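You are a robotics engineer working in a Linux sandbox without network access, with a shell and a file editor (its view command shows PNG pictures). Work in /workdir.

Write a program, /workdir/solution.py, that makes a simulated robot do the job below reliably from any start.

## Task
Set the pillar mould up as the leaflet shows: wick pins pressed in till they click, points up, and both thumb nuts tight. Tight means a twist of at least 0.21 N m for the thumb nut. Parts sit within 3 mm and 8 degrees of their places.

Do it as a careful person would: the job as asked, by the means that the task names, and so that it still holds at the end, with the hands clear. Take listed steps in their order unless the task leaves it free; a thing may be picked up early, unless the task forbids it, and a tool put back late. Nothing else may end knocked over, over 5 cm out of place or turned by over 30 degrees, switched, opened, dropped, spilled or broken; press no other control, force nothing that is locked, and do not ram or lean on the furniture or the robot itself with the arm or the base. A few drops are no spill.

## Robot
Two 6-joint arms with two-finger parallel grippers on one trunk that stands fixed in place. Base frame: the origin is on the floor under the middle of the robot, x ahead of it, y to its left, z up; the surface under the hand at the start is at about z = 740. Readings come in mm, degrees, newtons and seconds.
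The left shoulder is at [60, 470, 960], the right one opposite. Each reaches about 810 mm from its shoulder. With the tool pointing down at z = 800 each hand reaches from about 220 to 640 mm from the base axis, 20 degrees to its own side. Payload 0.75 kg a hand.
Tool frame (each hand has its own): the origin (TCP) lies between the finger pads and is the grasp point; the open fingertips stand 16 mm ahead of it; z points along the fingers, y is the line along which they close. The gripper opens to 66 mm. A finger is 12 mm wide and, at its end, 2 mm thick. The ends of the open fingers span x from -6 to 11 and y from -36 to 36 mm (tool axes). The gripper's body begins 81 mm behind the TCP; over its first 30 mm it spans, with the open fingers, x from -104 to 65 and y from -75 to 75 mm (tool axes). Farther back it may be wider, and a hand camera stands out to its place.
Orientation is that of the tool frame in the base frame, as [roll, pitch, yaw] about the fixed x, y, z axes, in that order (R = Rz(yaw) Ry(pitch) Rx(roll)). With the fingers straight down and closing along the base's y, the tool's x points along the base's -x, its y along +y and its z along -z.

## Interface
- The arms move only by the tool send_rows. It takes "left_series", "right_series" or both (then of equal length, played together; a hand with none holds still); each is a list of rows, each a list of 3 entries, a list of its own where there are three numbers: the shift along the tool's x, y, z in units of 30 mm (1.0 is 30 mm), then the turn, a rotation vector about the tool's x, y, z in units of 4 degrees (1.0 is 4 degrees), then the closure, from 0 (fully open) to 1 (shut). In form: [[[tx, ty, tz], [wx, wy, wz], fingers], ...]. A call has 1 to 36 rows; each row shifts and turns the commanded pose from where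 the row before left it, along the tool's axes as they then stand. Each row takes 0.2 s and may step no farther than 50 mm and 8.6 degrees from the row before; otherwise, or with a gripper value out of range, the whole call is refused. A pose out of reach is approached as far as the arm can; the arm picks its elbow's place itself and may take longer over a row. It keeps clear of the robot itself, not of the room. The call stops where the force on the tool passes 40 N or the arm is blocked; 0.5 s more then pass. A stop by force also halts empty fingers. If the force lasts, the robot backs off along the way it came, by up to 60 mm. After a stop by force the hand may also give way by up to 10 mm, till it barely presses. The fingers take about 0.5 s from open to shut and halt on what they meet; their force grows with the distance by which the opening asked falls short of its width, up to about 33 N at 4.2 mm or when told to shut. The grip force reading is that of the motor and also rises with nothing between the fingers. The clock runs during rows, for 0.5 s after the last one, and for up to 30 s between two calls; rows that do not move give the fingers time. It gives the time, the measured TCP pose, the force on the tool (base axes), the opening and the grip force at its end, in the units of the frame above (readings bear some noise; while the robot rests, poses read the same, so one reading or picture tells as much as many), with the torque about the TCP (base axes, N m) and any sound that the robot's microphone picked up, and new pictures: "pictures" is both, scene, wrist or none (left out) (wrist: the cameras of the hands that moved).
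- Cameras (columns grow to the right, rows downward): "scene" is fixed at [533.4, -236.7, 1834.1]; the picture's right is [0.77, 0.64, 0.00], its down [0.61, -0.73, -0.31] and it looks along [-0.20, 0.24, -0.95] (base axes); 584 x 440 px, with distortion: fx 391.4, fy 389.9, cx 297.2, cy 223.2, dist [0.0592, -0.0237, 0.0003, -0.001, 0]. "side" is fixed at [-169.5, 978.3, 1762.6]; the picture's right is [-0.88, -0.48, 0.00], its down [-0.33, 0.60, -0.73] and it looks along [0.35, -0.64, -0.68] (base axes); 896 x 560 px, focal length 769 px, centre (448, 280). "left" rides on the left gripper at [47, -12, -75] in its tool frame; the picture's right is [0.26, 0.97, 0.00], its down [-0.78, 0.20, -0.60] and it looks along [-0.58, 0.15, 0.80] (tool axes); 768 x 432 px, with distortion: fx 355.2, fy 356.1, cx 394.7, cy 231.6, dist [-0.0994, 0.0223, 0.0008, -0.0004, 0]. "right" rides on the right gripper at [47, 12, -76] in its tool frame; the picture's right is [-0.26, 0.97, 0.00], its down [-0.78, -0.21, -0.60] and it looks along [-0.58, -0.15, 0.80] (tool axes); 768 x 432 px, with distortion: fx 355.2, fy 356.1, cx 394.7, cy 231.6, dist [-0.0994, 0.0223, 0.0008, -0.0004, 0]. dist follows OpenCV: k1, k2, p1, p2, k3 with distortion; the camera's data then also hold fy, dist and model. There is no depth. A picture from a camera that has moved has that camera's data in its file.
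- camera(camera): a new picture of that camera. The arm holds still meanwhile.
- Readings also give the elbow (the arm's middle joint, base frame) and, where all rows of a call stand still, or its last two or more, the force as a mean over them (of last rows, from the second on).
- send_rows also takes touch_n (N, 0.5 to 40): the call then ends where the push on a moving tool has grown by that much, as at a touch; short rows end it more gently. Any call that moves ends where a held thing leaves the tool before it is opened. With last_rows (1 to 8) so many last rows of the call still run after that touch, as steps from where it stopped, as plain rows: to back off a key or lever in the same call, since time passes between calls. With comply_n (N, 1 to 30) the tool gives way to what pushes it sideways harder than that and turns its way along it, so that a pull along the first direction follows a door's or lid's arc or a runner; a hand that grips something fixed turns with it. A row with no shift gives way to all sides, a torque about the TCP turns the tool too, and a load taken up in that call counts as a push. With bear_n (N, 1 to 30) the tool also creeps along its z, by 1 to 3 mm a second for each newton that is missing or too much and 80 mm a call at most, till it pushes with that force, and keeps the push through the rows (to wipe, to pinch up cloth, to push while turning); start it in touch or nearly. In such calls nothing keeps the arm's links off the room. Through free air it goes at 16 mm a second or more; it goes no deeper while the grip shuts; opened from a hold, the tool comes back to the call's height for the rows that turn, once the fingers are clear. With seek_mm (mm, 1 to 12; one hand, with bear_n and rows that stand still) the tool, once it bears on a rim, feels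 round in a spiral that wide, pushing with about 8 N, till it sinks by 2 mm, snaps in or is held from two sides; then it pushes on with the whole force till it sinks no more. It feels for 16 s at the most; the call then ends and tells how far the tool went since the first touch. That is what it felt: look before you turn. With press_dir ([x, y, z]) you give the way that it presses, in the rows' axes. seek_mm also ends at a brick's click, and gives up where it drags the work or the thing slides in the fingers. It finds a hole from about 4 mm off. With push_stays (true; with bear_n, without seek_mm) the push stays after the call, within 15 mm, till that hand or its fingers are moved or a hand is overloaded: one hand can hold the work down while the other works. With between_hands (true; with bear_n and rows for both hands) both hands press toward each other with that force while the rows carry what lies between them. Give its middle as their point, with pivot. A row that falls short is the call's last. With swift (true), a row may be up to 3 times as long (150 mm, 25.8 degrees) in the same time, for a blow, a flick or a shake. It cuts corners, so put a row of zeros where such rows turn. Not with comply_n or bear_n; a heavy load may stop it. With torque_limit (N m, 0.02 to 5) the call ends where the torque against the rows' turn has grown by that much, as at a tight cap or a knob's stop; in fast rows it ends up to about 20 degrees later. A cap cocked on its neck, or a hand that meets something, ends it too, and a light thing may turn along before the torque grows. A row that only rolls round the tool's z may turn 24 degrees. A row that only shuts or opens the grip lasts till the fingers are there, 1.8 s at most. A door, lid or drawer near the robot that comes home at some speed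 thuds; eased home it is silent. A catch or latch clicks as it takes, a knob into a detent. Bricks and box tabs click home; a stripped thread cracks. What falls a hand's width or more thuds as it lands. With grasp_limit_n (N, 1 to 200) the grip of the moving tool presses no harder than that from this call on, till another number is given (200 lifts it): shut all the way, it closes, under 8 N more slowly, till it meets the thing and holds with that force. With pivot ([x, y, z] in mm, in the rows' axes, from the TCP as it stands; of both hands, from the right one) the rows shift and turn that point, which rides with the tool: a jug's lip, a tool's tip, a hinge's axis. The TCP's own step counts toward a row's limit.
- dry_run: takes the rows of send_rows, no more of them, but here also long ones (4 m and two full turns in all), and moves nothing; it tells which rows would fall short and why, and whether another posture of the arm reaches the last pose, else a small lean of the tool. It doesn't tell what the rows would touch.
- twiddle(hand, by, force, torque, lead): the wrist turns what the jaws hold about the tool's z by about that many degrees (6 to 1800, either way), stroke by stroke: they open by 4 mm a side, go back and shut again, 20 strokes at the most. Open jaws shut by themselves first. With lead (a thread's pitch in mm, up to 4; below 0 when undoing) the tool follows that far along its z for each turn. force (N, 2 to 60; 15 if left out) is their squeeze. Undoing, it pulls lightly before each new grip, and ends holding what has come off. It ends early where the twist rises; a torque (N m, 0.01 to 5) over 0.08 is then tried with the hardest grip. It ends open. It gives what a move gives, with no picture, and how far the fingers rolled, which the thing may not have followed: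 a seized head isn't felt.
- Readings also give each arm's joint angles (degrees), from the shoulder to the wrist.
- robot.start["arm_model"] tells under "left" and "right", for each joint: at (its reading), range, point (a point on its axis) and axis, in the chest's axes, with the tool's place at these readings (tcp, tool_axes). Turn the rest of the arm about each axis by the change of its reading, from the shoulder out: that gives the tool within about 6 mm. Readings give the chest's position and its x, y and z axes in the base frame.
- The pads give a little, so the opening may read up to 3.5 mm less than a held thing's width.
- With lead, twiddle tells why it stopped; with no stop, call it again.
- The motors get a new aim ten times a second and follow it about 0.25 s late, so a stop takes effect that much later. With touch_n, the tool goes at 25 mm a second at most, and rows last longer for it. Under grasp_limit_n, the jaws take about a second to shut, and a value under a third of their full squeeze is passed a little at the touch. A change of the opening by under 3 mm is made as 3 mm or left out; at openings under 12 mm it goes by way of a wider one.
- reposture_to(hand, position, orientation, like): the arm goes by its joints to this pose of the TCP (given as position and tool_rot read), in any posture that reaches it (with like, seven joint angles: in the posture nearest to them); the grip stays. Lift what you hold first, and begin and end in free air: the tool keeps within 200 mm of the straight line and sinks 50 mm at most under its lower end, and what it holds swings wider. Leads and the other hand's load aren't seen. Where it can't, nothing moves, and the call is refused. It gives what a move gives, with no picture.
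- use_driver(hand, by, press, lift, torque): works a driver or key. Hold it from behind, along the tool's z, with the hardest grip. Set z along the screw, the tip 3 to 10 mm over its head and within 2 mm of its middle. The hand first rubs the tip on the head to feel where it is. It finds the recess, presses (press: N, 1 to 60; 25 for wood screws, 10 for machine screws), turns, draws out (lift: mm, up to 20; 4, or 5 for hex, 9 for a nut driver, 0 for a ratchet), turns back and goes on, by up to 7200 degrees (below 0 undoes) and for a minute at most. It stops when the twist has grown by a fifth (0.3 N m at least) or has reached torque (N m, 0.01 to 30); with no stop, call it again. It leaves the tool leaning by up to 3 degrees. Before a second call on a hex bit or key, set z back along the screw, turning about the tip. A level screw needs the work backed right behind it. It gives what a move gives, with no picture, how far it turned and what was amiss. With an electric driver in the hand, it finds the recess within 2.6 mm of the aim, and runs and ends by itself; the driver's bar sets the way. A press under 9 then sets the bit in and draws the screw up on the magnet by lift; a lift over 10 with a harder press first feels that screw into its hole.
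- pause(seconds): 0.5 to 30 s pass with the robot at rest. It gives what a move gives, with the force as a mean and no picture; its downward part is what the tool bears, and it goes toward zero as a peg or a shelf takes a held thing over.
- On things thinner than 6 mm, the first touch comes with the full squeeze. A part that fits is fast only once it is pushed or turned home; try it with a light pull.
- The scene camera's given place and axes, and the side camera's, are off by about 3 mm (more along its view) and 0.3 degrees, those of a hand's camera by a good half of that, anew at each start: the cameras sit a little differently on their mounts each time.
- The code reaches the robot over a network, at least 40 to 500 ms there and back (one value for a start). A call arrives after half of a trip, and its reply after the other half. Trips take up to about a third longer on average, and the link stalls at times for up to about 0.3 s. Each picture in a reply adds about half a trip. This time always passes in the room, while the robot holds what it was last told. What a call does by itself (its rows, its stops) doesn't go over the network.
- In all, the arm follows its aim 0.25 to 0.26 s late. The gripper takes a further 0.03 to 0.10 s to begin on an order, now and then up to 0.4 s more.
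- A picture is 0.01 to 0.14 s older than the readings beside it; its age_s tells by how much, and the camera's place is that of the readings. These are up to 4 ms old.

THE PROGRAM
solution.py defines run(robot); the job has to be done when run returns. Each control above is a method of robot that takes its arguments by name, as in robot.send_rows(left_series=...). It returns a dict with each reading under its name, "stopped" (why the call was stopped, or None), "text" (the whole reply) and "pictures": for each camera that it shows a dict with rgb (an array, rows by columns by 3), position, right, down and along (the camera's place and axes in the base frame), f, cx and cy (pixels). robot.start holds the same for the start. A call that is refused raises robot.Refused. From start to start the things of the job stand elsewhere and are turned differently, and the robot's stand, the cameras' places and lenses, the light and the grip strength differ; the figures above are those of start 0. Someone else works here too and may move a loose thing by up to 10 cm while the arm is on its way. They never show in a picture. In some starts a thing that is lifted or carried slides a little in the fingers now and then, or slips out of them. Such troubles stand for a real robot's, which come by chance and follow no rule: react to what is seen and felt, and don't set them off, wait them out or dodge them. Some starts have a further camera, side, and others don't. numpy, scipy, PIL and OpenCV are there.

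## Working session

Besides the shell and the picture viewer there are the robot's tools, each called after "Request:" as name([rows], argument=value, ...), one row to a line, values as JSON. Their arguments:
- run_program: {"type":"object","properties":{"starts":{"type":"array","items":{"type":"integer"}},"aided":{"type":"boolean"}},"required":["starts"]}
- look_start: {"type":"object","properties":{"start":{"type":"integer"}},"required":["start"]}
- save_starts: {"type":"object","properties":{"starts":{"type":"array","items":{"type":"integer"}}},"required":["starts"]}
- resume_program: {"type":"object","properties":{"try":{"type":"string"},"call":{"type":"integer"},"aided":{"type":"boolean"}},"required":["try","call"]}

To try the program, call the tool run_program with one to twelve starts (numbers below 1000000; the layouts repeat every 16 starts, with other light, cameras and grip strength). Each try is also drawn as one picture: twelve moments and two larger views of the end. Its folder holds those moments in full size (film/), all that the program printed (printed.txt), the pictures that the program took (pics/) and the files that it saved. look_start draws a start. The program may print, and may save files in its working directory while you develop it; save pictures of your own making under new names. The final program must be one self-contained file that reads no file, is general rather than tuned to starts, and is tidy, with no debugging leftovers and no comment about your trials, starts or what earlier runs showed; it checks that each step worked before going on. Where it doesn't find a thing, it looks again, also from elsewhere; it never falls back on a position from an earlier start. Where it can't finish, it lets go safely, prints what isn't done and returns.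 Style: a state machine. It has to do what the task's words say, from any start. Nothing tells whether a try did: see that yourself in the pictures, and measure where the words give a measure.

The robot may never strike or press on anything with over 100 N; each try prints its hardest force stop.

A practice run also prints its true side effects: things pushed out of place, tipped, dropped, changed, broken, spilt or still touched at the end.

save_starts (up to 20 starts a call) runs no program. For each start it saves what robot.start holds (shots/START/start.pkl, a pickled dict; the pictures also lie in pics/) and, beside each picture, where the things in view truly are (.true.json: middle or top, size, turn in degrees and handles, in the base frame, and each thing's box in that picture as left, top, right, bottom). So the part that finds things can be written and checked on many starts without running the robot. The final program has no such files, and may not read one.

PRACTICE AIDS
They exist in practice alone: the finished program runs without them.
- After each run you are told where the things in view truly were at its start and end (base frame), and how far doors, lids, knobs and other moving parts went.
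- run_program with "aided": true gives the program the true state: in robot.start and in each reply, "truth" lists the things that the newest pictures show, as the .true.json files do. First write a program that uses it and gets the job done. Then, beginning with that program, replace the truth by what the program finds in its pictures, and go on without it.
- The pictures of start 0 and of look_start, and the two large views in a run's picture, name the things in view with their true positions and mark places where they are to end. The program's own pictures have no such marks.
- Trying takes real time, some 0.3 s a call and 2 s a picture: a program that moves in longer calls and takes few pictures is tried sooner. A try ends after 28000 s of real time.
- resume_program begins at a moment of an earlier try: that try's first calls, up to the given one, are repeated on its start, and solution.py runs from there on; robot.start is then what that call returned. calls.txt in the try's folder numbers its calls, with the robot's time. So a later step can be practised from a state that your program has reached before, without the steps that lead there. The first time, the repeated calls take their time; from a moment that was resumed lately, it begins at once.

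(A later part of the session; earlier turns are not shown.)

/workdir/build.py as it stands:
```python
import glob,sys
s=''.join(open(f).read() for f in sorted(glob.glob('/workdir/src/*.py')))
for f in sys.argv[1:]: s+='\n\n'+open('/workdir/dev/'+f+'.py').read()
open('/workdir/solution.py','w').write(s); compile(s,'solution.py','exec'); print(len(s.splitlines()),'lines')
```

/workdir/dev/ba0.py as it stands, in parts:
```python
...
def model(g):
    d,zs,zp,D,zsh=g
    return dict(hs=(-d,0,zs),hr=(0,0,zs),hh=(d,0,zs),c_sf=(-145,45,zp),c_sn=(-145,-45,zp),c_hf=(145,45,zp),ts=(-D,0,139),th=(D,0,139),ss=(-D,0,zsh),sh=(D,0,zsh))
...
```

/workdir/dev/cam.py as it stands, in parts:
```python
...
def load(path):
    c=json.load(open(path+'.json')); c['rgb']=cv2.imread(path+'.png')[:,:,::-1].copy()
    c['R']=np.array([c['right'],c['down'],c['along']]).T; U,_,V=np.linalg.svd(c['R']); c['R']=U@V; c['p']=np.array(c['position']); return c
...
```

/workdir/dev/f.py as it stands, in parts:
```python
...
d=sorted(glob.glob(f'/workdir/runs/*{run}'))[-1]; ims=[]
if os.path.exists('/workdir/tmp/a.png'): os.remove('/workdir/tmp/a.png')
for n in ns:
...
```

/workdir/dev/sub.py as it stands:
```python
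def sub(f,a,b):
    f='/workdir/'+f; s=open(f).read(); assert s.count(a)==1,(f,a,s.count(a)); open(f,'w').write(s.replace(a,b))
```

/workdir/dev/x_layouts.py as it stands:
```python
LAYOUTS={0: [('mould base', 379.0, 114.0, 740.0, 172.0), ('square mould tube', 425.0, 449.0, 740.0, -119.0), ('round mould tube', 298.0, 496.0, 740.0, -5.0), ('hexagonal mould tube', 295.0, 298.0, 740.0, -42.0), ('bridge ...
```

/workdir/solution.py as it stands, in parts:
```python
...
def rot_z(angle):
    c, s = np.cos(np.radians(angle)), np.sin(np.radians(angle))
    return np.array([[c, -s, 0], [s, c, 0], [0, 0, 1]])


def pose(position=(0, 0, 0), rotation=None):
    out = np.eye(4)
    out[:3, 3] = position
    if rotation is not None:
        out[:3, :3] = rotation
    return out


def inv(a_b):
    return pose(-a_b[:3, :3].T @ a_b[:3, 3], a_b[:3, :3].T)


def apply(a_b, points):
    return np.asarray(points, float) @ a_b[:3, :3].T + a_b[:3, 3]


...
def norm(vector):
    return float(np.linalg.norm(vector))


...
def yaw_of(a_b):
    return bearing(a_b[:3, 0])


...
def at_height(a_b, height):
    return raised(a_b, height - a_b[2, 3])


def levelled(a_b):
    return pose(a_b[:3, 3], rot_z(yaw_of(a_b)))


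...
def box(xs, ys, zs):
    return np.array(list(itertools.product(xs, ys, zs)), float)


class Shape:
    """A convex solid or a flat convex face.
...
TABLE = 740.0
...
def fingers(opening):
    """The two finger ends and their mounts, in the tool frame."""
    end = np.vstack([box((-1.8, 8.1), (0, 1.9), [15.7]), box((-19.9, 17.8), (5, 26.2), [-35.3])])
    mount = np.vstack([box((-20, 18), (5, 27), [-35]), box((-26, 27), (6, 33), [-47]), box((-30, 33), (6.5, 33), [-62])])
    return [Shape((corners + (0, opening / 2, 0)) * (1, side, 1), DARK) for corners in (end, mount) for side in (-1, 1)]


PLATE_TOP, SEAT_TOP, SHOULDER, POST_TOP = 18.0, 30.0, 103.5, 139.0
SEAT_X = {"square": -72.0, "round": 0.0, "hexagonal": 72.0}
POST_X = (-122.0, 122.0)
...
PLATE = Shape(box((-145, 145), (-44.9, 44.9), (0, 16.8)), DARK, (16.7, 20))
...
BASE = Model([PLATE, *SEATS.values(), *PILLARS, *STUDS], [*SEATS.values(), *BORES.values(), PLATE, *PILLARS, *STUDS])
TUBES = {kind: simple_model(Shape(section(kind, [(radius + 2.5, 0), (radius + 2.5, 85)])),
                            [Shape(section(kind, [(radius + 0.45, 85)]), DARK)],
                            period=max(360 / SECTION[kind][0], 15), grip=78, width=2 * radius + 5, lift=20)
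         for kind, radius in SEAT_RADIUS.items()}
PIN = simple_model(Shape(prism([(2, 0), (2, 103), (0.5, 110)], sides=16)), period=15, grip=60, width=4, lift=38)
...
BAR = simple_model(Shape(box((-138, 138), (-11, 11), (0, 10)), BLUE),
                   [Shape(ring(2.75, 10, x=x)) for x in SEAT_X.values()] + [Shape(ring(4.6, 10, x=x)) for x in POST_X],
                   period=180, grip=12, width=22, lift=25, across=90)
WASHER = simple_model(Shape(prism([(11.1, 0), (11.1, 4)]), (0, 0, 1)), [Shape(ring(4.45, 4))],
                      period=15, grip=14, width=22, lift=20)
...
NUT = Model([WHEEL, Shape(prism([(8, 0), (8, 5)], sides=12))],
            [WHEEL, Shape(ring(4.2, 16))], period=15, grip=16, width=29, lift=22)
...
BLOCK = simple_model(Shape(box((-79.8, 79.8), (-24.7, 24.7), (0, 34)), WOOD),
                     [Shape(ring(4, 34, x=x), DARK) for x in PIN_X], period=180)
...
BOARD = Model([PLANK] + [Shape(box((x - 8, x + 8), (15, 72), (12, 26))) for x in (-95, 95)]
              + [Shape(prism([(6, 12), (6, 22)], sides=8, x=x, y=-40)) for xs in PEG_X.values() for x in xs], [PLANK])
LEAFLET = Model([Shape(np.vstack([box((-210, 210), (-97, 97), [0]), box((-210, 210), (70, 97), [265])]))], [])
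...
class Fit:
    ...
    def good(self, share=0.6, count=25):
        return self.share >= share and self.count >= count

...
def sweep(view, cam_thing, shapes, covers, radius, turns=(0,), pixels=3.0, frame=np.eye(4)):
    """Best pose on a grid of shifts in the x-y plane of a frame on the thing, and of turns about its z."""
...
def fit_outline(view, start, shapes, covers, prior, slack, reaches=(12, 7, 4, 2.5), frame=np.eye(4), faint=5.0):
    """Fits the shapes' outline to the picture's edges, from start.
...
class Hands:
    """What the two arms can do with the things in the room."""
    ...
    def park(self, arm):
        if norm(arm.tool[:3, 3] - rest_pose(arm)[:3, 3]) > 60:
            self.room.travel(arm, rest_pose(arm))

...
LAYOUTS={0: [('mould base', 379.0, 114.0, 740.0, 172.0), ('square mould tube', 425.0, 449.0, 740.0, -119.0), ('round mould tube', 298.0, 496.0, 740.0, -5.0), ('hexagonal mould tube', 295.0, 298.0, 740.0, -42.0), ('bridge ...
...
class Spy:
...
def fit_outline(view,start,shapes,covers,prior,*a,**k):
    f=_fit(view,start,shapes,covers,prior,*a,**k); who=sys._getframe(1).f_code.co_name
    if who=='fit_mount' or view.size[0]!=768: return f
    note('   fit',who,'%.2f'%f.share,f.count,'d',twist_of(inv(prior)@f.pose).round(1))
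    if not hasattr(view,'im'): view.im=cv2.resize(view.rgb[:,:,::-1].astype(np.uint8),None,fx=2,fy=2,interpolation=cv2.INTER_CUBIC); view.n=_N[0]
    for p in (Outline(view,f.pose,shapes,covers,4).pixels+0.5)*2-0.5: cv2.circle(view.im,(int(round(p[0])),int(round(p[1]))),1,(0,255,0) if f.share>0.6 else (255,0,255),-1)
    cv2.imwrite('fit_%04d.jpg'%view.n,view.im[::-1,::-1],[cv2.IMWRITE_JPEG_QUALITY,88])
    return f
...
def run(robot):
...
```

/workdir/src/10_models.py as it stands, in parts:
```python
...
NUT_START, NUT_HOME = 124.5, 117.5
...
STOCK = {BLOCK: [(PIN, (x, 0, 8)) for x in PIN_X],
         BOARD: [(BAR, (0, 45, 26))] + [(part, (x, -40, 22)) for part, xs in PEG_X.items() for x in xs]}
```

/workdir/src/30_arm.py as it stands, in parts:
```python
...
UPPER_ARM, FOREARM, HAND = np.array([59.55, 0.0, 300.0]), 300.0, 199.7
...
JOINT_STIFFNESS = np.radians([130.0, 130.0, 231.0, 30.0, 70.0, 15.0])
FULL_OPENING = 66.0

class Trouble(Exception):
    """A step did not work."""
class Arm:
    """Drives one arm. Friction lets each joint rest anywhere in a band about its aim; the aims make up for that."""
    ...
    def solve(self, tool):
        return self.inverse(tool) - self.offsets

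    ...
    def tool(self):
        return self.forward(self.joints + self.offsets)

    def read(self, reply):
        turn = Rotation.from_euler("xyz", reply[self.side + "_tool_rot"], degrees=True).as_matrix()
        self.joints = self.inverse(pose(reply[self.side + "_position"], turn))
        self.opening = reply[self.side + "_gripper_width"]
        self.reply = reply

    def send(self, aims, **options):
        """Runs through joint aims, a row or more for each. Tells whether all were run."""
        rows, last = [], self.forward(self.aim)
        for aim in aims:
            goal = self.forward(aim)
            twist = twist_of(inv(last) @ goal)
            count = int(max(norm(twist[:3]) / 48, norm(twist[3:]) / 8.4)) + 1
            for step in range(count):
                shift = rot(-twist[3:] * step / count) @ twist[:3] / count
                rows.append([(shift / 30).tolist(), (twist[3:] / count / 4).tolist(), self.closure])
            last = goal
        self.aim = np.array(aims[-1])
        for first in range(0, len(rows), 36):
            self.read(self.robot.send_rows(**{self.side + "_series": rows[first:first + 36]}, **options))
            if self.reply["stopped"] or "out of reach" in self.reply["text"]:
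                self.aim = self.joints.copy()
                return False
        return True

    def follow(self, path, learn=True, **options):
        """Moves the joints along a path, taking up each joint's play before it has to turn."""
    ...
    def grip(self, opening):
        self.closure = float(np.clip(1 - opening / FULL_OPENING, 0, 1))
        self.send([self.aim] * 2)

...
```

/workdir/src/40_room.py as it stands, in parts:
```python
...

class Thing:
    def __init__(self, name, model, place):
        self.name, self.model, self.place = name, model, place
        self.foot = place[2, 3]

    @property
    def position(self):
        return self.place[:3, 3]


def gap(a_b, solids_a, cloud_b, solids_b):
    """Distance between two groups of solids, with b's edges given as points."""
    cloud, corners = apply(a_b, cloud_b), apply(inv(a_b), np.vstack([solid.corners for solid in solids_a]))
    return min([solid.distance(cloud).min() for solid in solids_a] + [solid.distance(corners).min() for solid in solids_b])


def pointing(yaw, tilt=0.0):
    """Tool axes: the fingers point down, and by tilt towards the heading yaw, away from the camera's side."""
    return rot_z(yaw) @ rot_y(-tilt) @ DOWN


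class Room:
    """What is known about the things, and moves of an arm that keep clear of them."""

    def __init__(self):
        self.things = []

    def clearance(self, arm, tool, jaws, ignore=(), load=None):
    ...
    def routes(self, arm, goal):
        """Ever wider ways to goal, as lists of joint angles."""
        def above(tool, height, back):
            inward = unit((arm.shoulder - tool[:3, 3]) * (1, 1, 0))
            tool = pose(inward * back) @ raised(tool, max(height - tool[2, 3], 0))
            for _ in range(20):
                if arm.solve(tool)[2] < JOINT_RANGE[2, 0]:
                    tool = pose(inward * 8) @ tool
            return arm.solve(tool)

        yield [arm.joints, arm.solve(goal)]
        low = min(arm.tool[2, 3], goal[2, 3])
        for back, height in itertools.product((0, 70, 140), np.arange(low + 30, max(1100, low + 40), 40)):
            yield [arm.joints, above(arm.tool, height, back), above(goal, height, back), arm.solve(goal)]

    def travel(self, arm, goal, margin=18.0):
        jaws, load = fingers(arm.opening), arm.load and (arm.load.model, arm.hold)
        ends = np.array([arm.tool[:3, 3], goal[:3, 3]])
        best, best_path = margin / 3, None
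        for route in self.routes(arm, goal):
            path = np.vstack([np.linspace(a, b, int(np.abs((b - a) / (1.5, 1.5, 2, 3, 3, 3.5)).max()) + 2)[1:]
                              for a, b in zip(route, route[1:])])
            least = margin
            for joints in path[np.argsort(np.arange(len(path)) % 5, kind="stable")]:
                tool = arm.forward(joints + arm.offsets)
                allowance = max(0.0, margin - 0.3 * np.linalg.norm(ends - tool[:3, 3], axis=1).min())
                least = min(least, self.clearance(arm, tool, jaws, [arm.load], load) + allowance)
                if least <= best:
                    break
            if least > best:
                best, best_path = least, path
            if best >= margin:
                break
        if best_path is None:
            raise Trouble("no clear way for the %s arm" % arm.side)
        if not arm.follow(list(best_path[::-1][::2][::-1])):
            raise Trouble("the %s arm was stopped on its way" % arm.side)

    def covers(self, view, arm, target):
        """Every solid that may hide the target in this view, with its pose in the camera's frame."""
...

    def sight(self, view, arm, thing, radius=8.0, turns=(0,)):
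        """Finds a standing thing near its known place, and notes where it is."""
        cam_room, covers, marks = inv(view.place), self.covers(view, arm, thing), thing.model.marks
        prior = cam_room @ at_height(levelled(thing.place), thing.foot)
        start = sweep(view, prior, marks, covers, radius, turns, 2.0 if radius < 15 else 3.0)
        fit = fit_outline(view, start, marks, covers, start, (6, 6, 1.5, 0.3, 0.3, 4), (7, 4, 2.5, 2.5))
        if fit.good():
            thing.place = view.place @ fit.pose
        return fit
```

```bash
cd /workdir && python3 - <<'E'
import sys; sys.path.insert(0,'dev')
from sub import sub
s=open('src/40_room.py').read()
a=s.index('class Thing:'); b=s.index('def gap(')
s=s[:a]+'''class Thing:
    """A thing that stands on the table or rides on a carrier."""

    def __init__(self, model, seat, carrier=None):
        self.model = model
        self.put(seat, carrier)

    def put(self, seat, carrier=None):
        self.seat, self.carrier = seat, carrier
        self.foot = TABLE + seat[2, 3] if carrier else seat[2, 3]

    @property
    def place(self):
        return self.carrier.place @ self.seat if self.carrier else self.seat

    @place.setter
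    def place(self, place):
        self.seat = inv(self.carrier.place) @ place if self.carrier else place

    @property
    def position(self):
        return self.place[:3, 3]


'''+s[b:]
a=s.index('        yield [arm.joints, arm.solve(goal)]'); b=s.index('    def travel(')
s=s[:a]+'''        low = min(arm.tool[2, 3], goal[2, 3])
        if norm(goal[:2, 3] - arm.tool[:2, 3]) < 30:
            yield [arm.joints, arm.solve(goal)]
        else:
            low = max(low, TABLE + POST_TOP + 15 + max(16, arm.load.model.grip if arm.load else 0))
        for back, height in itertools.product((0, 70, 140), np.arange(low, max(1100, low + 50), 40)):
            yield [arm.joints, above(arm.tool, height, back), above(goal, height, back), arm.solve(goal)]

'''+s[b:]
a=s.index('    def sight(')
s=s[:a]+'''    def sight(self, view, arm, thing, radius=10.0, turns=(0,), slack=(6, 6, 1.5, 0.3, 0.3, 4)):
        """Finds a standing thing near its known place, and notes where it is."""
        cam_room, known, marks = inv(view.place), thing.place, thing.model.marks
        if radius:
            prior = cam_room @ at_height(levelled(known), thing.foot)
            thing.place = view.place @ sweep(view, prior, marks, self.covers(view, arm, thing), radius, turns, 2.0 if radius < 15 else 3.0)
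        start = cam_room @ thing.place
        fit = fit_outline(view, start, marks, self.covers(view, arm, thing), start, slack, (7, 4, 2.5, 2.5))
        thing.place = view.place @ fit.pose if fit.good() else known
        return fit

    def of(self, *models):
        return [thing for thing in self.things if thing.model in models]
'''
open('src/40_room.py','w').write(s)

sub('src/30_arm.py','''    def send(self, aims, **options):''','''    def send_rows(self, rows, **options):
        """Tells whether all rows were run."""
        for first in range(0, len(rows), 36):
            self.read(self.robot.send_rows(**{self.side + "_series": rows[first:first + 36]}, **options))
            stopped = self.reply["stopped"] or "out of reach" in self.reply["text"]
            if stopped:
                self.aim = self.joints.copy()
            if self.load and not self.holds(self.load.model.width):
                raise Trouble("the %s slipped out" % self.load.model.name)
            if stopped:
                return False
        return True

    def holds(self, width):
        return -min(0.7 * width, 4.5) < self.opening - width < 2.5

    def send(self, aims, **options):''')
sub('src/30_arm.py','''        self.aim = np.array(aims[-1])
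        for first in range(0, len(rows), 36):
            self.read(self.robot.send_rows(**{self.side + "_series": rows[first:first + 36]}, **options))
            if self.reply["stopped"] or "out of reach" in self.reply["text"]:
                self.aim = self.joints.copy()
                return False
        return True
''','''        self.aim = np.array(aims[-1])
        return self.send_rows(rows, **options)

    def roll(self, angle, step, **options):
        """Turns the last joint alone, clockwise as seen along the fingers."""
        count = int(abs(angle) / step) + 1
        self.aim[5] += self.mirror * angle
        return self.send_rows([[[0, 0, 0], [0, 0, turn / 4], self.closure] for turn in [float(angle) / count] * count + [0]], **options)
''')
sub('src/30_arm.py','''        self.closure = float(np.clip(1 - opening / FULL_OPENING, 0, 1))
''','''        self.closure, self.load = float(np.clip(1 - opening / FULL_OPENING, 0, 1)), None
''')
E
cat > src/55_plan.py <<'E'


# ---------------------------------------------------------------- where the base has to stand

TRAIL = 250.0
MAP_CORNER, MAP_CELL, MAP_SIZE = np.array([0.0, -800.0]), 4.0, (250, 400)
FOOTPRINT = np.vstack([box(np.linspace(-145, 145, 11), (-45, 45), [0]), box((-145, 145), (-15, 15), [0])])[:, :2]


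class Site:
    """A place on the base that takes a part or, with no part given, where a nut is to be tightened."""

    def __init__(self, part, x, z):
        self.part, self.seat, self.done = part, pose((x, 0, z)), False


def leaflet_steps():
    return [[Site(PIN, x, PLATE_TOP) for x in SEAT_X.values()],
            [Site(TUBES[kind], x, PLATE_TOP) for kind, x in SEAT_X.items()],
            [Site(BAR, 0, SHOULDER)],
            [Site(WASHER, x, SHOULDER + BAR.height) for x in POST_X],
            [Site(NUT, x, NUT_START) for x in POST_X],
            [Site(None, x, NUT_START) for x in POST_X]]


def spots(stands, points):
    """Where points (x, y) of the base lie, for each of its stands (x, y, yaw)."""
    turned = np.exp(1j * np.radians(stands[:, 2:])) * (np.asarray(points) @ (1, 1j))
    return stands[:, None, :2] + np.stack([turned.real, turned.imag], -1)


def stand_pose(stand):
    return pose((stand[0], stand[1], TABLE), rot_z(stand[2]))


def within_reach(arm, points, height, tilt=0.0, askew=0.0):
    """Which points (x, y) the tool gets to, when it leans by tilt along a line askew to the arm."""
    distance, back = np.linalg.norm(points - arm.shoulder[:2], axis=-1), HAND * np.sin(np.radians(tilt))
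    rise = height + HAND * np.cos(np.radians(tilt)) - arm.shoulder[2]
    return distance ** 2 + back ** 2 - 2 * distance * back * np.abs(np.cos(np.radians(askew))) + rise ** 2 < ARM_SPAN ** 2


class FloorMap:
    """Distance from the given things and from the bounds of the room's things, for points of the table."""

    def __init__(self, room, things):
        cells = np.indices(MAP_SIZE).reshape(2, -1).T * MAP_CELL + MAP_CORNER
        space = np.minimum(cells - room.bounds[0], room.bounds[1] - cells).min(1) + 15
        for thing in things:
            outline = Shape(np.vstack([thing.model.solids[0].corners * (1, 1, 0) + (0, 0, z) for z in (-500, 500)]))
            space = np.minimum(space, outline.distance(apply(inv(levelled(thing.place)), np.c_[cells, np.full(len(cells), TABLE)])))
        self.space = space.reshape(MAP_SIZE)

    def __call__(self, points):
        index = np.clip(((points - MAP_CORNER) / MAP_CELL + 0.5).astype(int), 0, np.array(MAP_SIZE) - 1)
        return self.space[index[..., 0], index[..., 1]]


def beside_base(stands, point):
    """Distance of a point from the base's plate, for each stand."""
    local = ((point[:2] - stands[:, :2]) @ (1, 1j)) * np.exp(-1j * np.radians(stands[:, 2]))
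    return np.hypot(np.maximum(np.abs(local.real) - 145, 0), np.maximum(np.abs(local.imag) - 45, 0))


def pulled(stands, post, direction, length):
    """Stands after a straight pull at a post, in a direction from its outward axis. The base trails behind."""
    outward = stands[:, 2] + 90 - 90 * np.sign(post)
    rest = 2 * np.degrees(np.arctan(np.tan(np.radians(direction) / 2) * np.exp(-length / TRAIL)))
    first, along, last = (np.exp(1j * np.radians(outward + angle)) for angle in (0, direction, direction - rest))
    shift = np.abs(post) * (first - last) + length * along
    return stands + np.c_[shift.real, shift.imag, np.broadcast_to(direction - rest, len(stands))]


class StandPlanner:
    """Searches for pulls at the posts that bring the open sites into reach of the arms that serve them."""

    def __init__(self, room, arms, steps):
        self.room, self.arms, self.steps = room, arms, steps
        base = room.of(BASE)[0]
        self.start = np.array([[*base.position[:2], yaw_of(base.place)]])
        self.floor = FloorMap(room, room.of(BLOCK, BOARD, LEAFLET))
        self.loose = [thing for thing in room.things if isinstance(thing.model, Part) and not thing.carrier]

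    def ease(self, stands, site):
        """How well a site can be served at each stand: 0 if not at all, 1 with an upright tool."""
        part = site.part or NUT
        points = spots(stands, [site.seat[:2, 3]])[:, 0]
        height = TABLE + site.seat[2, 3] + part.hover + part.grip
        sources = np.array([thing.position[:2] for thing in self.room.spare(part)]).reshape(-1, 2)
        ease = np.zeros(len(stands))
        for arm in self.arms:
            handy = not site.part or within_reach(arm, sources, TABLE + 60, 60 if part.tilt == 0 else part.tilt + 10).all()
            if part.tilt == 0:
                handy = arm is min(self.arms, key=lambda one: norm(sources.mean(0) - one.shoulder[:2])) or within_reach(arm, sources, TABLE + 60).all()
            away = points - arm.shoulder[:2]
            askew = np.degrees(np.arctan2(away[:, 1], away[:, 0])) - stands[:, 2] if part is BAR else 0
            for tilt in np.arange(0, part.tilt + 1 if site.part else 1, 5):
                worth = (1 - tilt / 100) * (1 if handy else 0 if part is PIN else 0.4)
                ease = np.maximum(ease, worth * within_reach(arm, points, height, tilt, askew))
        return ease

    def worth(self, stands):
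        total, open_way = np.zeros(len(stands)), np.ones(len(stands), bool)
        for step in self.steps:
            eases = np.array([self.ease(stands, site) for site in step])
            total += open_way * eases.sum(0)
            open_way &= eases.all(0)
        return total

    def headroom(self, stands, post):
        """Distance of a post from the leaflet, at the height of the gripper's body."""
        points = np.c_[spots(stands, [(post, 0)])[:, 0], np.full(len(stands), TABLE + 170)]
        return np.min([leaflet.model.solids[0].distance(apply(inv(leaflet.place), points)) for leaflet in self.room.of(LEAFLET)], axis=0)

    def graspable(self, stands, post):
        points = spots(stands, [(post, 0)])[:, 0]
        return np.array([within_reach(arm, points, TABLE + POST_TOP + 35) for arm in self.arms]).T & (self.headroom(stands, post) > 85)[:, None]

    def grazed(self, stands):
        """A bit for each loose thing that is in the base's way."""
        bits = np.zeros(len(stands), int)
        for number, thing in enumerate(self.loose):
            needed = min(0.6 * thing.model.width + 18, beside_base(self.start, thing.position)[0] - 3)
            bits |= (beside_base(stands, thing.position) < needed) << number
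        return bits

    def spread(self, stands, grazed):
        """Every stand after one more pull, as rows of x, y, yaw, grazed things, parent, post, direction, length."""
        margin, found = min(15, self.floor(spots(self.start, FOOTPRINT)).min() - 4), [np.zeros((0, 8))]
        for post in POST_X:
            parents, directions = (grid.ravel() for grid in np.meshgrid(np.arange(len(stands)), np.arange(-120, 121, 15)))
            hands, bits = self.graspable(stands, post)[parents], grazed[parents]
            for length in range(15, 250, 15):
                alive = hands.any(1)
                parents, directions, hands, bits = parents[alive], directions[alive], hands[alive], bits[alive]
                after = pulled(stands[parents], post, directions, length)
                hands &= self.graspable(after, post) & (self.floor(spots(after, FOOTPRINT)).min(1) > margin)[:, None]
                bits |= self.grazed(after)
                found.append(np.c_[after, bits, parents, np.full(len(bits), post), directions, np.full(len(bits), length)][hands.any(1)])
        return np.vstack(found)

    def search(self, depth=4, beam=2500):
        """The best pulls (post, direction, length), and the loose things that stand in their way."""
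        stands, grazed, costs, plans = self.start, np.zeros(1, int), np.zeros(1), [[]]
        best, limit = (self.worth(stands)[0], [], 0), sum(len(step) for step in self.steps)
        tolls = np.array([0.5 * bin(bits).count("1") for bits in range(1 << len(self.loose))])
        for _ in range(depth):
            rows = self.spread(stands, grazed) if limit - costs.min() - 0.3 > best[0] else []
            if not len(rows):
                break
            cost = costs[rows[:, 4].astype(int)] + 0.3 + rows[:, 7] / 2000 + 0.1 * (rows[:, 6] / 120) ** 4
            cost += 0.1 * np.clip(1 - self.floor(spots(rows[:, :3], FOOTPRINT)).min(1) / 35, 0, 1)
            burden = cost + tolls[rows[:, 3].astype(int)]
            score = self.worth(rows[:, :3]) - burden
            order = np.argsort(-score)
            cells = np.c_[rows[order, :2] // 15, rows[order, 2] % 360 // 8] @ (1, 200, 40000)
            keep = order[np.sort(np.unique(cells, return_index=True)[1])]
            keep = np.r_[keep[:beam // 2], keep[beam // 2::2 * len(keep) // beam + 1]]
            plans = [plans[int(row[4])] + [tuple(row[5:])] for row in rows[keep]]
            stands, grazed, costs = rows[keep, :3], rows[keep, 3].astype(int), cost[keep]
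            if score[keep[0]] > best[0]:
                best = (score[keep[0]], plans[0], grazed[0])
        return best[1], [thing for number, thing in enumerate(self.loose) if best[2] >> number & 1]

    def track(self, pulls):
        """The stands that the base passes through."""
        stands = self.start
        for post, direction, length in pulls:
            stands = np.vstack([stands] + [pulled(stands[-1:], post, direction, part) for part in np.linspace(0, length, 12)[1:]])
        return stands
E
python3 - <<'E'
import sys; sys.path.insert(0,'/workdir/dev')
from sub import sub
sub('src/30_arm.py','FULL_OPENING = 66.0','FULL_OPENING, ARM_SPAN = 66.0, 578.0')
sub('src/40_room.py','''        self.things = []
''','''        self.things, self.bounds = [], None

    def note_bounds(self):
        """The table is known to be there wherever things stand."""
        corners = np.vstack([apply(thing.place, thing.model.solids[0].corners)[:, :2] for thing in self.things])
        self.bounds = np.array([corners.min(0), corners.max(0)])

    def spare(self, part):
        return [thing for thing in self.of(part) if not (thing.carrier and thing.carrier.model is BASE)]
''')
E
cat > dev/x_setup.py <<'E'
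M={'mould base':BASE,'parts board':BOARD,'pin block':BLOCK,'leaflet':LEAFLET}
M.update({k+' mould tube':v for k,v in TUBES.items()})
def fill(room,lay):
    room.things=[Thing(M[n],pose((x,y,z),rot_z(a))) for n,x,y,z,a in lay if n in M]
    room.things+=[Thing(p,pose(at),t) for t in room.things for p,at in STOCK.get(t.model,[])]
    room.note_bounds()
def setup(robot):
    H=Hands(Spy(robot)); seen=[t for t in robot.start['truth']]
    lay=max(LAYOUTS.values(),key=lambda L:sum((t['name'],t['centre'][0],t['centre'][1]) in [l[:3] for l in L] for t in seen))
    fill(H.room,lay)
    for A in H.arms: H.park(A)
    return H,H.room.of
E
cat > dev/plan_test.py <<'E'
import sys,os,pickle,time; os.system('cd /workdir && python3 build.py x_layouts x_setup >/dev/null && cp solution.py tmp/sol.py'); sys.path.insert(0,'/workdir/tmp')
from sol import *
class R: start=pickle.load(open('/workdir/shots/0/start.pkl','rb'))
arms=[Arm(R,'left'),Arm(R,'right')]; ims=[]
def px(p): return np.int32(np.c_[(650-p[:,1])*0.3,(880-p[:,0])*0.3].round())
for n,lay in LAYOUTS.items():
    room=Room(); fill(room,lay); steps=leaflet_steps(); base=room.of(BASE)[0]
    im=np.full((230,390,3),255,np.uint8); cv2.putText(im,str(n),(3,14),0,0.5,(0,0,0))
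    for t in room.things: cv2.polylines(im,[cv2.convexHull(px(apply(t.place,t.model.solids[0].corners)))],True,(0,0,0))
    for a in arms: cv2.circle(im,tuple(px(a.shoulder[None])[0].tolist()),int(560*0.3),(200,200,200))
    for grp,col in ((steps[:2],(0,0,255)),(steps[2:],(255,0,0))):
        t0=time.time(); P=StandPlanner(room,arms,grp); pulls,blk=P.search(); tr=P.track(pulls)
        print(n,'%.1fs'%(time.time()-t0),[tuple(int(v) for v in p) for p in pulls],[b.model.name for b in blk],tr[-1].round(),[round(float(P.ease(tr[-1:],s)[0]),2) for st in grp for s in st])
        base.place=stand_pose(tr[-1]); room.things=[t for t in room.things if t.model not in TUBES.values()]
        cv2.polylines(im,[cv2.convexHull(px(apply(base.place,PLATE.corners)))],True,col)
        for x in POST_X: cv2.polylines(im,[px(spots(tr,[(x,0)])[:,0])],False,col)
    ims.append(im)
cv2.imwrite('/workdir/tmp/a.png',np.vstack([np.hstack(ims[k:k+4]) for k in range(0,16,4)]))
E
rm -f tmp/a.png; python3 dev/plan_test.py
```

```text
0 0.0s [] [] [379. 114. 172.] [1.0, 1.0, 1.0, 1.0, 1.0, 1.0]
0 1.8s [(122, -90, 195), (-122, -90, 180), (-122, -15, 165)] [] [286. -18.  86.] [1.0, 1.0, 0.8, 1.0, 0.8, 1.0, 1.0]
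1 0.2s [(-122, -105, 90), (-122, -75, 30)] ['hexagonal tube'] [489.  46.  33.] [0.9, 0.85, 0.0, 0.0, 0.0, 0.0]
1 0.0s [(-122, 75, 105), (-122, 30, 225)] [] [ 435. -228.   72.] [1.0, 1.0, 1.0, 1.0, 1.0, 1.0, 1.0]
2 0.0s [(-122, -15, 105)] [] [393. 122. -84.] [1.0, 1.0, 1.0, 1.0, 1.0, 1.0]
2 0.1s [(-122, -15, 45)] [] [394. 166. -87.] [0.4, 0.4, 0.8, 0.4, 0.8, 1.0, 1.0]
3 0.0s [] [] [503.  67.  24.] [0.95, 0.85, 0.0, 0.0, 0.0, 0.0]
3 0.0s [] [] [503.  67.  24.] [0.0, 0.85, 0.0, 0.85, 0.0, 0.0, 0.0]
4 0.4s [(122, -60, 195)] ['round tube', 'hexagonal tube'] [513. 281. 111.] [1.0, 1.0, 1.0, 1.0, 1.0, 1.0]
4 0.3s [(122, -15, 45)] [] [503. 324. 108.] [0.4, 0.4, 0.4, 0.4, 0.4, 1.0, 1.0]
5 0.1s [] [] [ 504.  -36. -178.] [0.0, 0.0, 0.0, 0.0, 0.0, 0.0]
5 0.1s [(122, 105, 45), (122, 60, 15)] [] [ 508.  -66. -165.] [0.85, 0.0, 1.0, 0.0, 1.0, 0.0, 1.0]
6 0.1s [] [] [ 527. -127.  -83.] [0.0, 0.0, 0.0, 0.0, 0.0, 0.0]
6 0.0s [(122, -90, 90), (122, 0, 105)] [] [ 456. -243. -103.] [1.0, 1.0, 1.0, 1.0, 1.0, 1.0, 1.0]
7 1.3s [(-122, -90, 180), (122, -90, 135), (-122, 0, 165)] ['square tube'] [282.  34. -80.] [1.0, 1.0, 1.0, 1.0, 1.0, 1.0]
7 0.0s [(122, 0, 135)] [] [307. -99. -80.] [1.0, 1.0, 1.0, 1.0, 1.0, 1.0, 1.0]
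8 0.4s [(-122, 0, 60), (-122, -15, 120)] ['hexagonal tube'] [446. 196. -61.] [1.0, 1.0, 1.0, 1.0, 1.0, 1.0]
8 0.5s [(-122, -45, 75), (122, -60, 150)] [] [398. 153. -96.] [0.4, 0.4, 0.85, 0.4, 0.85, 1.0, 1.0]
9 0.0s [] [] [300. 229. -92.] [1.0, 1.0, 1.0, 1.0, 1.0, 1.0]
9 0.2s [(122, 0, 105), (122, 60, 195), (-122, 105, 60)] [] [379. -18. -48.] [1.0, 0.85, 1.0, 0.85, 1.0, 1.0, 1.0]
10 0.1s [(122, -105, 120)] [] [ 460.   62. -138.] [0.9, 0.95, 0.95, 0.0, 0.0, 0.0]
10 0.1s [(122, 60, 120)] [] [ 450.  -29. -118.] [0.9, 0.34, 1.0, 0.34, 1.0, 0.0, 1.0]
11 0.7s [(122, 120, 90), (122, -120, 60), (-122, 45, 135)] [] [ 439.  141. -102.] [1.0, 1.0, 1.0, 1.0, 1.0, 1.0]
11 1.8s [(-122, 90, 120), (122, -60, 75), (122, 0, 210)] [] [354. -91. -90.] [1.0, 0.9, 1.0, 0.9, 1.0, 1.0, 1.0]
12 0.1s [] [] [ 538. -116.  166.] [0.0, 0.0, 0.0, 0.0, 0.0, 0.0]
12 0.1s [(122, 75, 105)] [] [ 490. -162.  187.] [1.0, 0.75, 1.0, 0.75, 1.0, 0.0, 1.0]
13 0.1s [(122, -90, 75), (122, -30, 15), (122, 0, 240)] [] [573. 350.  85.] [1.0, 1.0, 1.0, 1.0, 1.0, 1.0]
13 0.1s [(122, -30, 45)] [] [588. 388.  81.] [0.4, 0.4, 0.4, 0.4, 0.4, 1.0, 1.0]
14 0.1s [(122, -30, 60), (122, 0, 195)] [] [322.  80.  91.] [1.0, 1.0, 1.0, 1.0, 1.0, 1.0]
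14 0.0s [(-122, 0, 195)] [] [ 324. -115.   91.] [1.0, 1.0, 1.0, 1.0, 1.0, 1.0, 1.0]
15 0.0s [(-122, -60, 30)] [] [362. 110. -80.] [1.0, 1.0, 1.0, 1.0, 1.0, 1.0]
15 0.1s [(-122, -120, 30), (122, -15, 240)] [] [ 351. -138.  -95.] [1.0, 1.0, 1.0, 1.0, 1.0, 1.0, 1.0]
```

View /workdir/tmp/a.png

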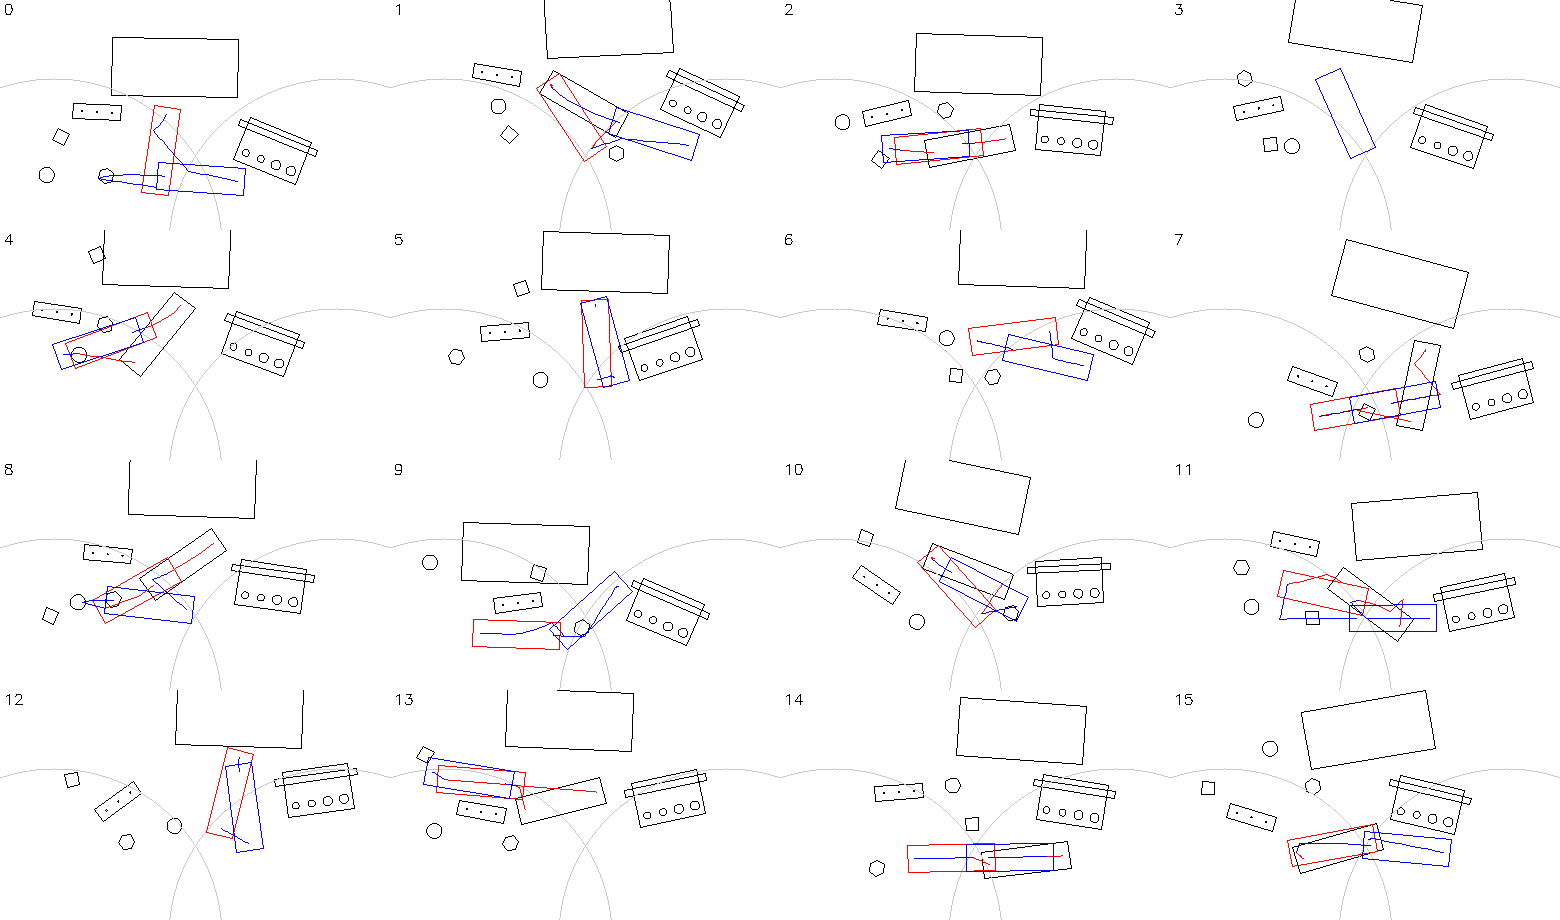

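```bash
cd /workdir && python3 - <<'E'
import sys; sys.path.insert(0,'dev')
from sub import sub
sub('src/55_plan.py','TABLE + POST_TOP + 35) for arm in self.arms]).T & (self.headroom(stands, post) > 85)','TABLE + POST_TOP + 35, 35) for arm in self.arms]).T & (self.headroom(stands, post) > 70)')
sub('dev/x_layouts.py',"('leaflet', 570.0, 199.0, 740, -92)","('leaflet', 670.0, 0.0, 740, -92)")
E
rm -f tmp/a.png; python3 dev/plan_test.py
```

```text
0 0.0s [] [] [379. 114. 172.] [1.0, 1.0, 1.0, 1.0, 1.0, 1.0]
0 2.9s [(-122, -75, 60), (-122, -90, 150)] [] [381.  -5. 127.] [0.9, 1.0, 0.8, 1.0, 0.8, 1.0, 1.0]
1 2.9s [(122, 90, 195), (122, 0, 90)] ['square tube'] [434. 176. 101.] [1.0, 1.0, 1.0, 1.0, 1.0, 0.4]
1 0.2s [(-122, -30, 135), (-122, 0, 225)] [] [ 410. -175.   88.] [1.0, 1.0, 1.0, 1.0, 1.0, 1.0, 1.0]
2 0.0s [(-122, -15, 105)] [] [393. 122. -84.] [1.0, 1.0, 1.0, 1.0, 1.0, 1.0]
2 0.8s [(122, -30, 90), (122, 30, 90)] [] [397. -40. -84.] [1.0, 0.75, 1.0, 0.75, 1.0, 1.0, 1.0]
3 0.1s [(-122, 15, 15), (122, 105, 135)] [] [446. 114.  55.] [1.0, 1.0, 1.0, 1.0, 1.0, 1.0]
3 2.9s [(-122, 45, 105), (-122, -15, 15)] [] [430.  12.  69.] [0.85, 1.0, 0.4, 1.0, 0.4, 1.0, 1.0]
4 0.1s [(122, -75, 75), (-122, -120, 150)] [] [456. 180.  92.] [1.0, 1.0, 1.0, 1.0, 1.0, 1.0]
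4 1.6s [(122, -15, 45)] [] [461. 224.  90.] [0.4, 0.4, 0.4, 0.4, 0.4, 1.0, 1.0]
5 0.1s [(122, -105, 45), (122, -90, 225), (-122, -120, 150)] ['round tube'] [ 412.  135. -267.] [1.0, 1.0, 1.0, 1.0, 1.0, 1.0]
5 0.5s [(-122, 15, 60), (-122, -30, 75)] [] [410.   9.  89.] [0.85, 1.0, 0.4, 1.0, 0.4, 1.0, 1.0]
6 2.1s [(122, 120, 60), (-122, 0, 240)] ['round tube'] [469. 129. -70.] [1.0, 1.0, 0.9, 1.0, 1.0, 0.0]
6 0.1s [(122, -45, 180), (122, 0, 165)] [] [ 430. -191.  -93.] [1.0, 1.0, 1.0, 1.0, 1.0, 1.0, 1.0]
7 3.1s [(-122, -120, 60), (-122, -60, 210)] ['square tube'] [331.   1. -57.] [1.0, 1.0, 0.85, 1.0, 1.0, 1.0]
7 0.0s [(122, -15, 105)] [] [374. -93. -62.] [1.0, 1.0, 1.0, 1.0, 1.0, 1.0, 1.0]
8 1.2s [(-122, 0, 60), (-122, -15, 120)] ['hexagonal tube'] [446. 196. -61.] [1.0, 1.0, 1.0, 1.0, 1.0, 1.0]
8 1.7s [(122, -75, 135), (122, -15, 90)] [] [394.  30. -92.] [0.85, 0.4, 1.0, 0.4, 1.0, 1.0, 1.0]
9 0.0s [] [] [300. 229. -92.] [1.0, 1.0, 1.0, 1.0, 1.0, 1.0]
9 0.3s [(122, 15, 195), (122, 75, 120), (-122, 120, 75)] [] [386. -40. -44.] [1.0, 0.95, 1.0, 0.95, 1.0, 1.0, 1.0]
10 2.6s [(-122, 15, 135), (122, -75, 105)] [] [ 473.  134. -126.] [1.0, 1.0, 1.0, 1.0, 1.0, 0.4]
10 3.3s [(122, 30, 165), (-122, 120, 105)] [] [371. -39. -89.] [1.0, 0.75, 1.0, 0.75, 1.0, 1.0, 1.0]
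11 0.0s [(-122, 30, 165)] [] [ 447.  132. -113.] [1.0, 1.0, 1.0, 1.0, 1.0, 1.0]
11 2.1s [(122, 15, 210), (-122, 120, 105)] [] [ 348. -102.  -82.] [1.0, 0.95, 1.0, 0.95, 1.0, 1.0, 1.0]
12 2.9s [(122, -75, 210), (122, -30, 180)] ['round tube', 'hexagonal tube'] [439. 189. 113.] [1.0, 1.0, 1.0, 1.0, 1.0, 1.0]
12 0.1s [(-122, -45, 195), (-122, 0, 195)] [] [ 410. -177.   89.] [1.0, 1.0, 1.0, 1.0, 1.0, 1.0, 1.0]
13 0.1s [(122, -90, 90), (-122, -120, 165)] [] [493. 168.  47.] [1.0, 1.0, 1.0, 1.0, 1.0, 1.0]
13 2.6s [(-122, 45, 180), (122, 105, 90)] [] [413.  13.  90.] [0.85, 1.0, 0.4, 1.0, 0.4, 1.0, 1.0]
14 0.0s [(122, -15, 240)] [] [328.  68.  88.] [1.0, 1.0, 1.0, 1.0, 1.0, 1.0]
14 0.0s [(-122, 0, 180)] [] [ 321. -112.   88.] [1.0, 1.0, 1.0, 1.0, 1.0, 1.0, 1.0]
15 0.0s [(-122, -60, 30)] [] [362. 110. -80.] [1.0, 1.0, 1.0, 1.0, 1.0, 1.0]
15 0.1s [(122, -30, 60), (122, -15, 180)] [] [ 337. -122.  -94.] [1.0, 1.0, 1.0, 1.0, 1.0, 1.0, 1.0]
```

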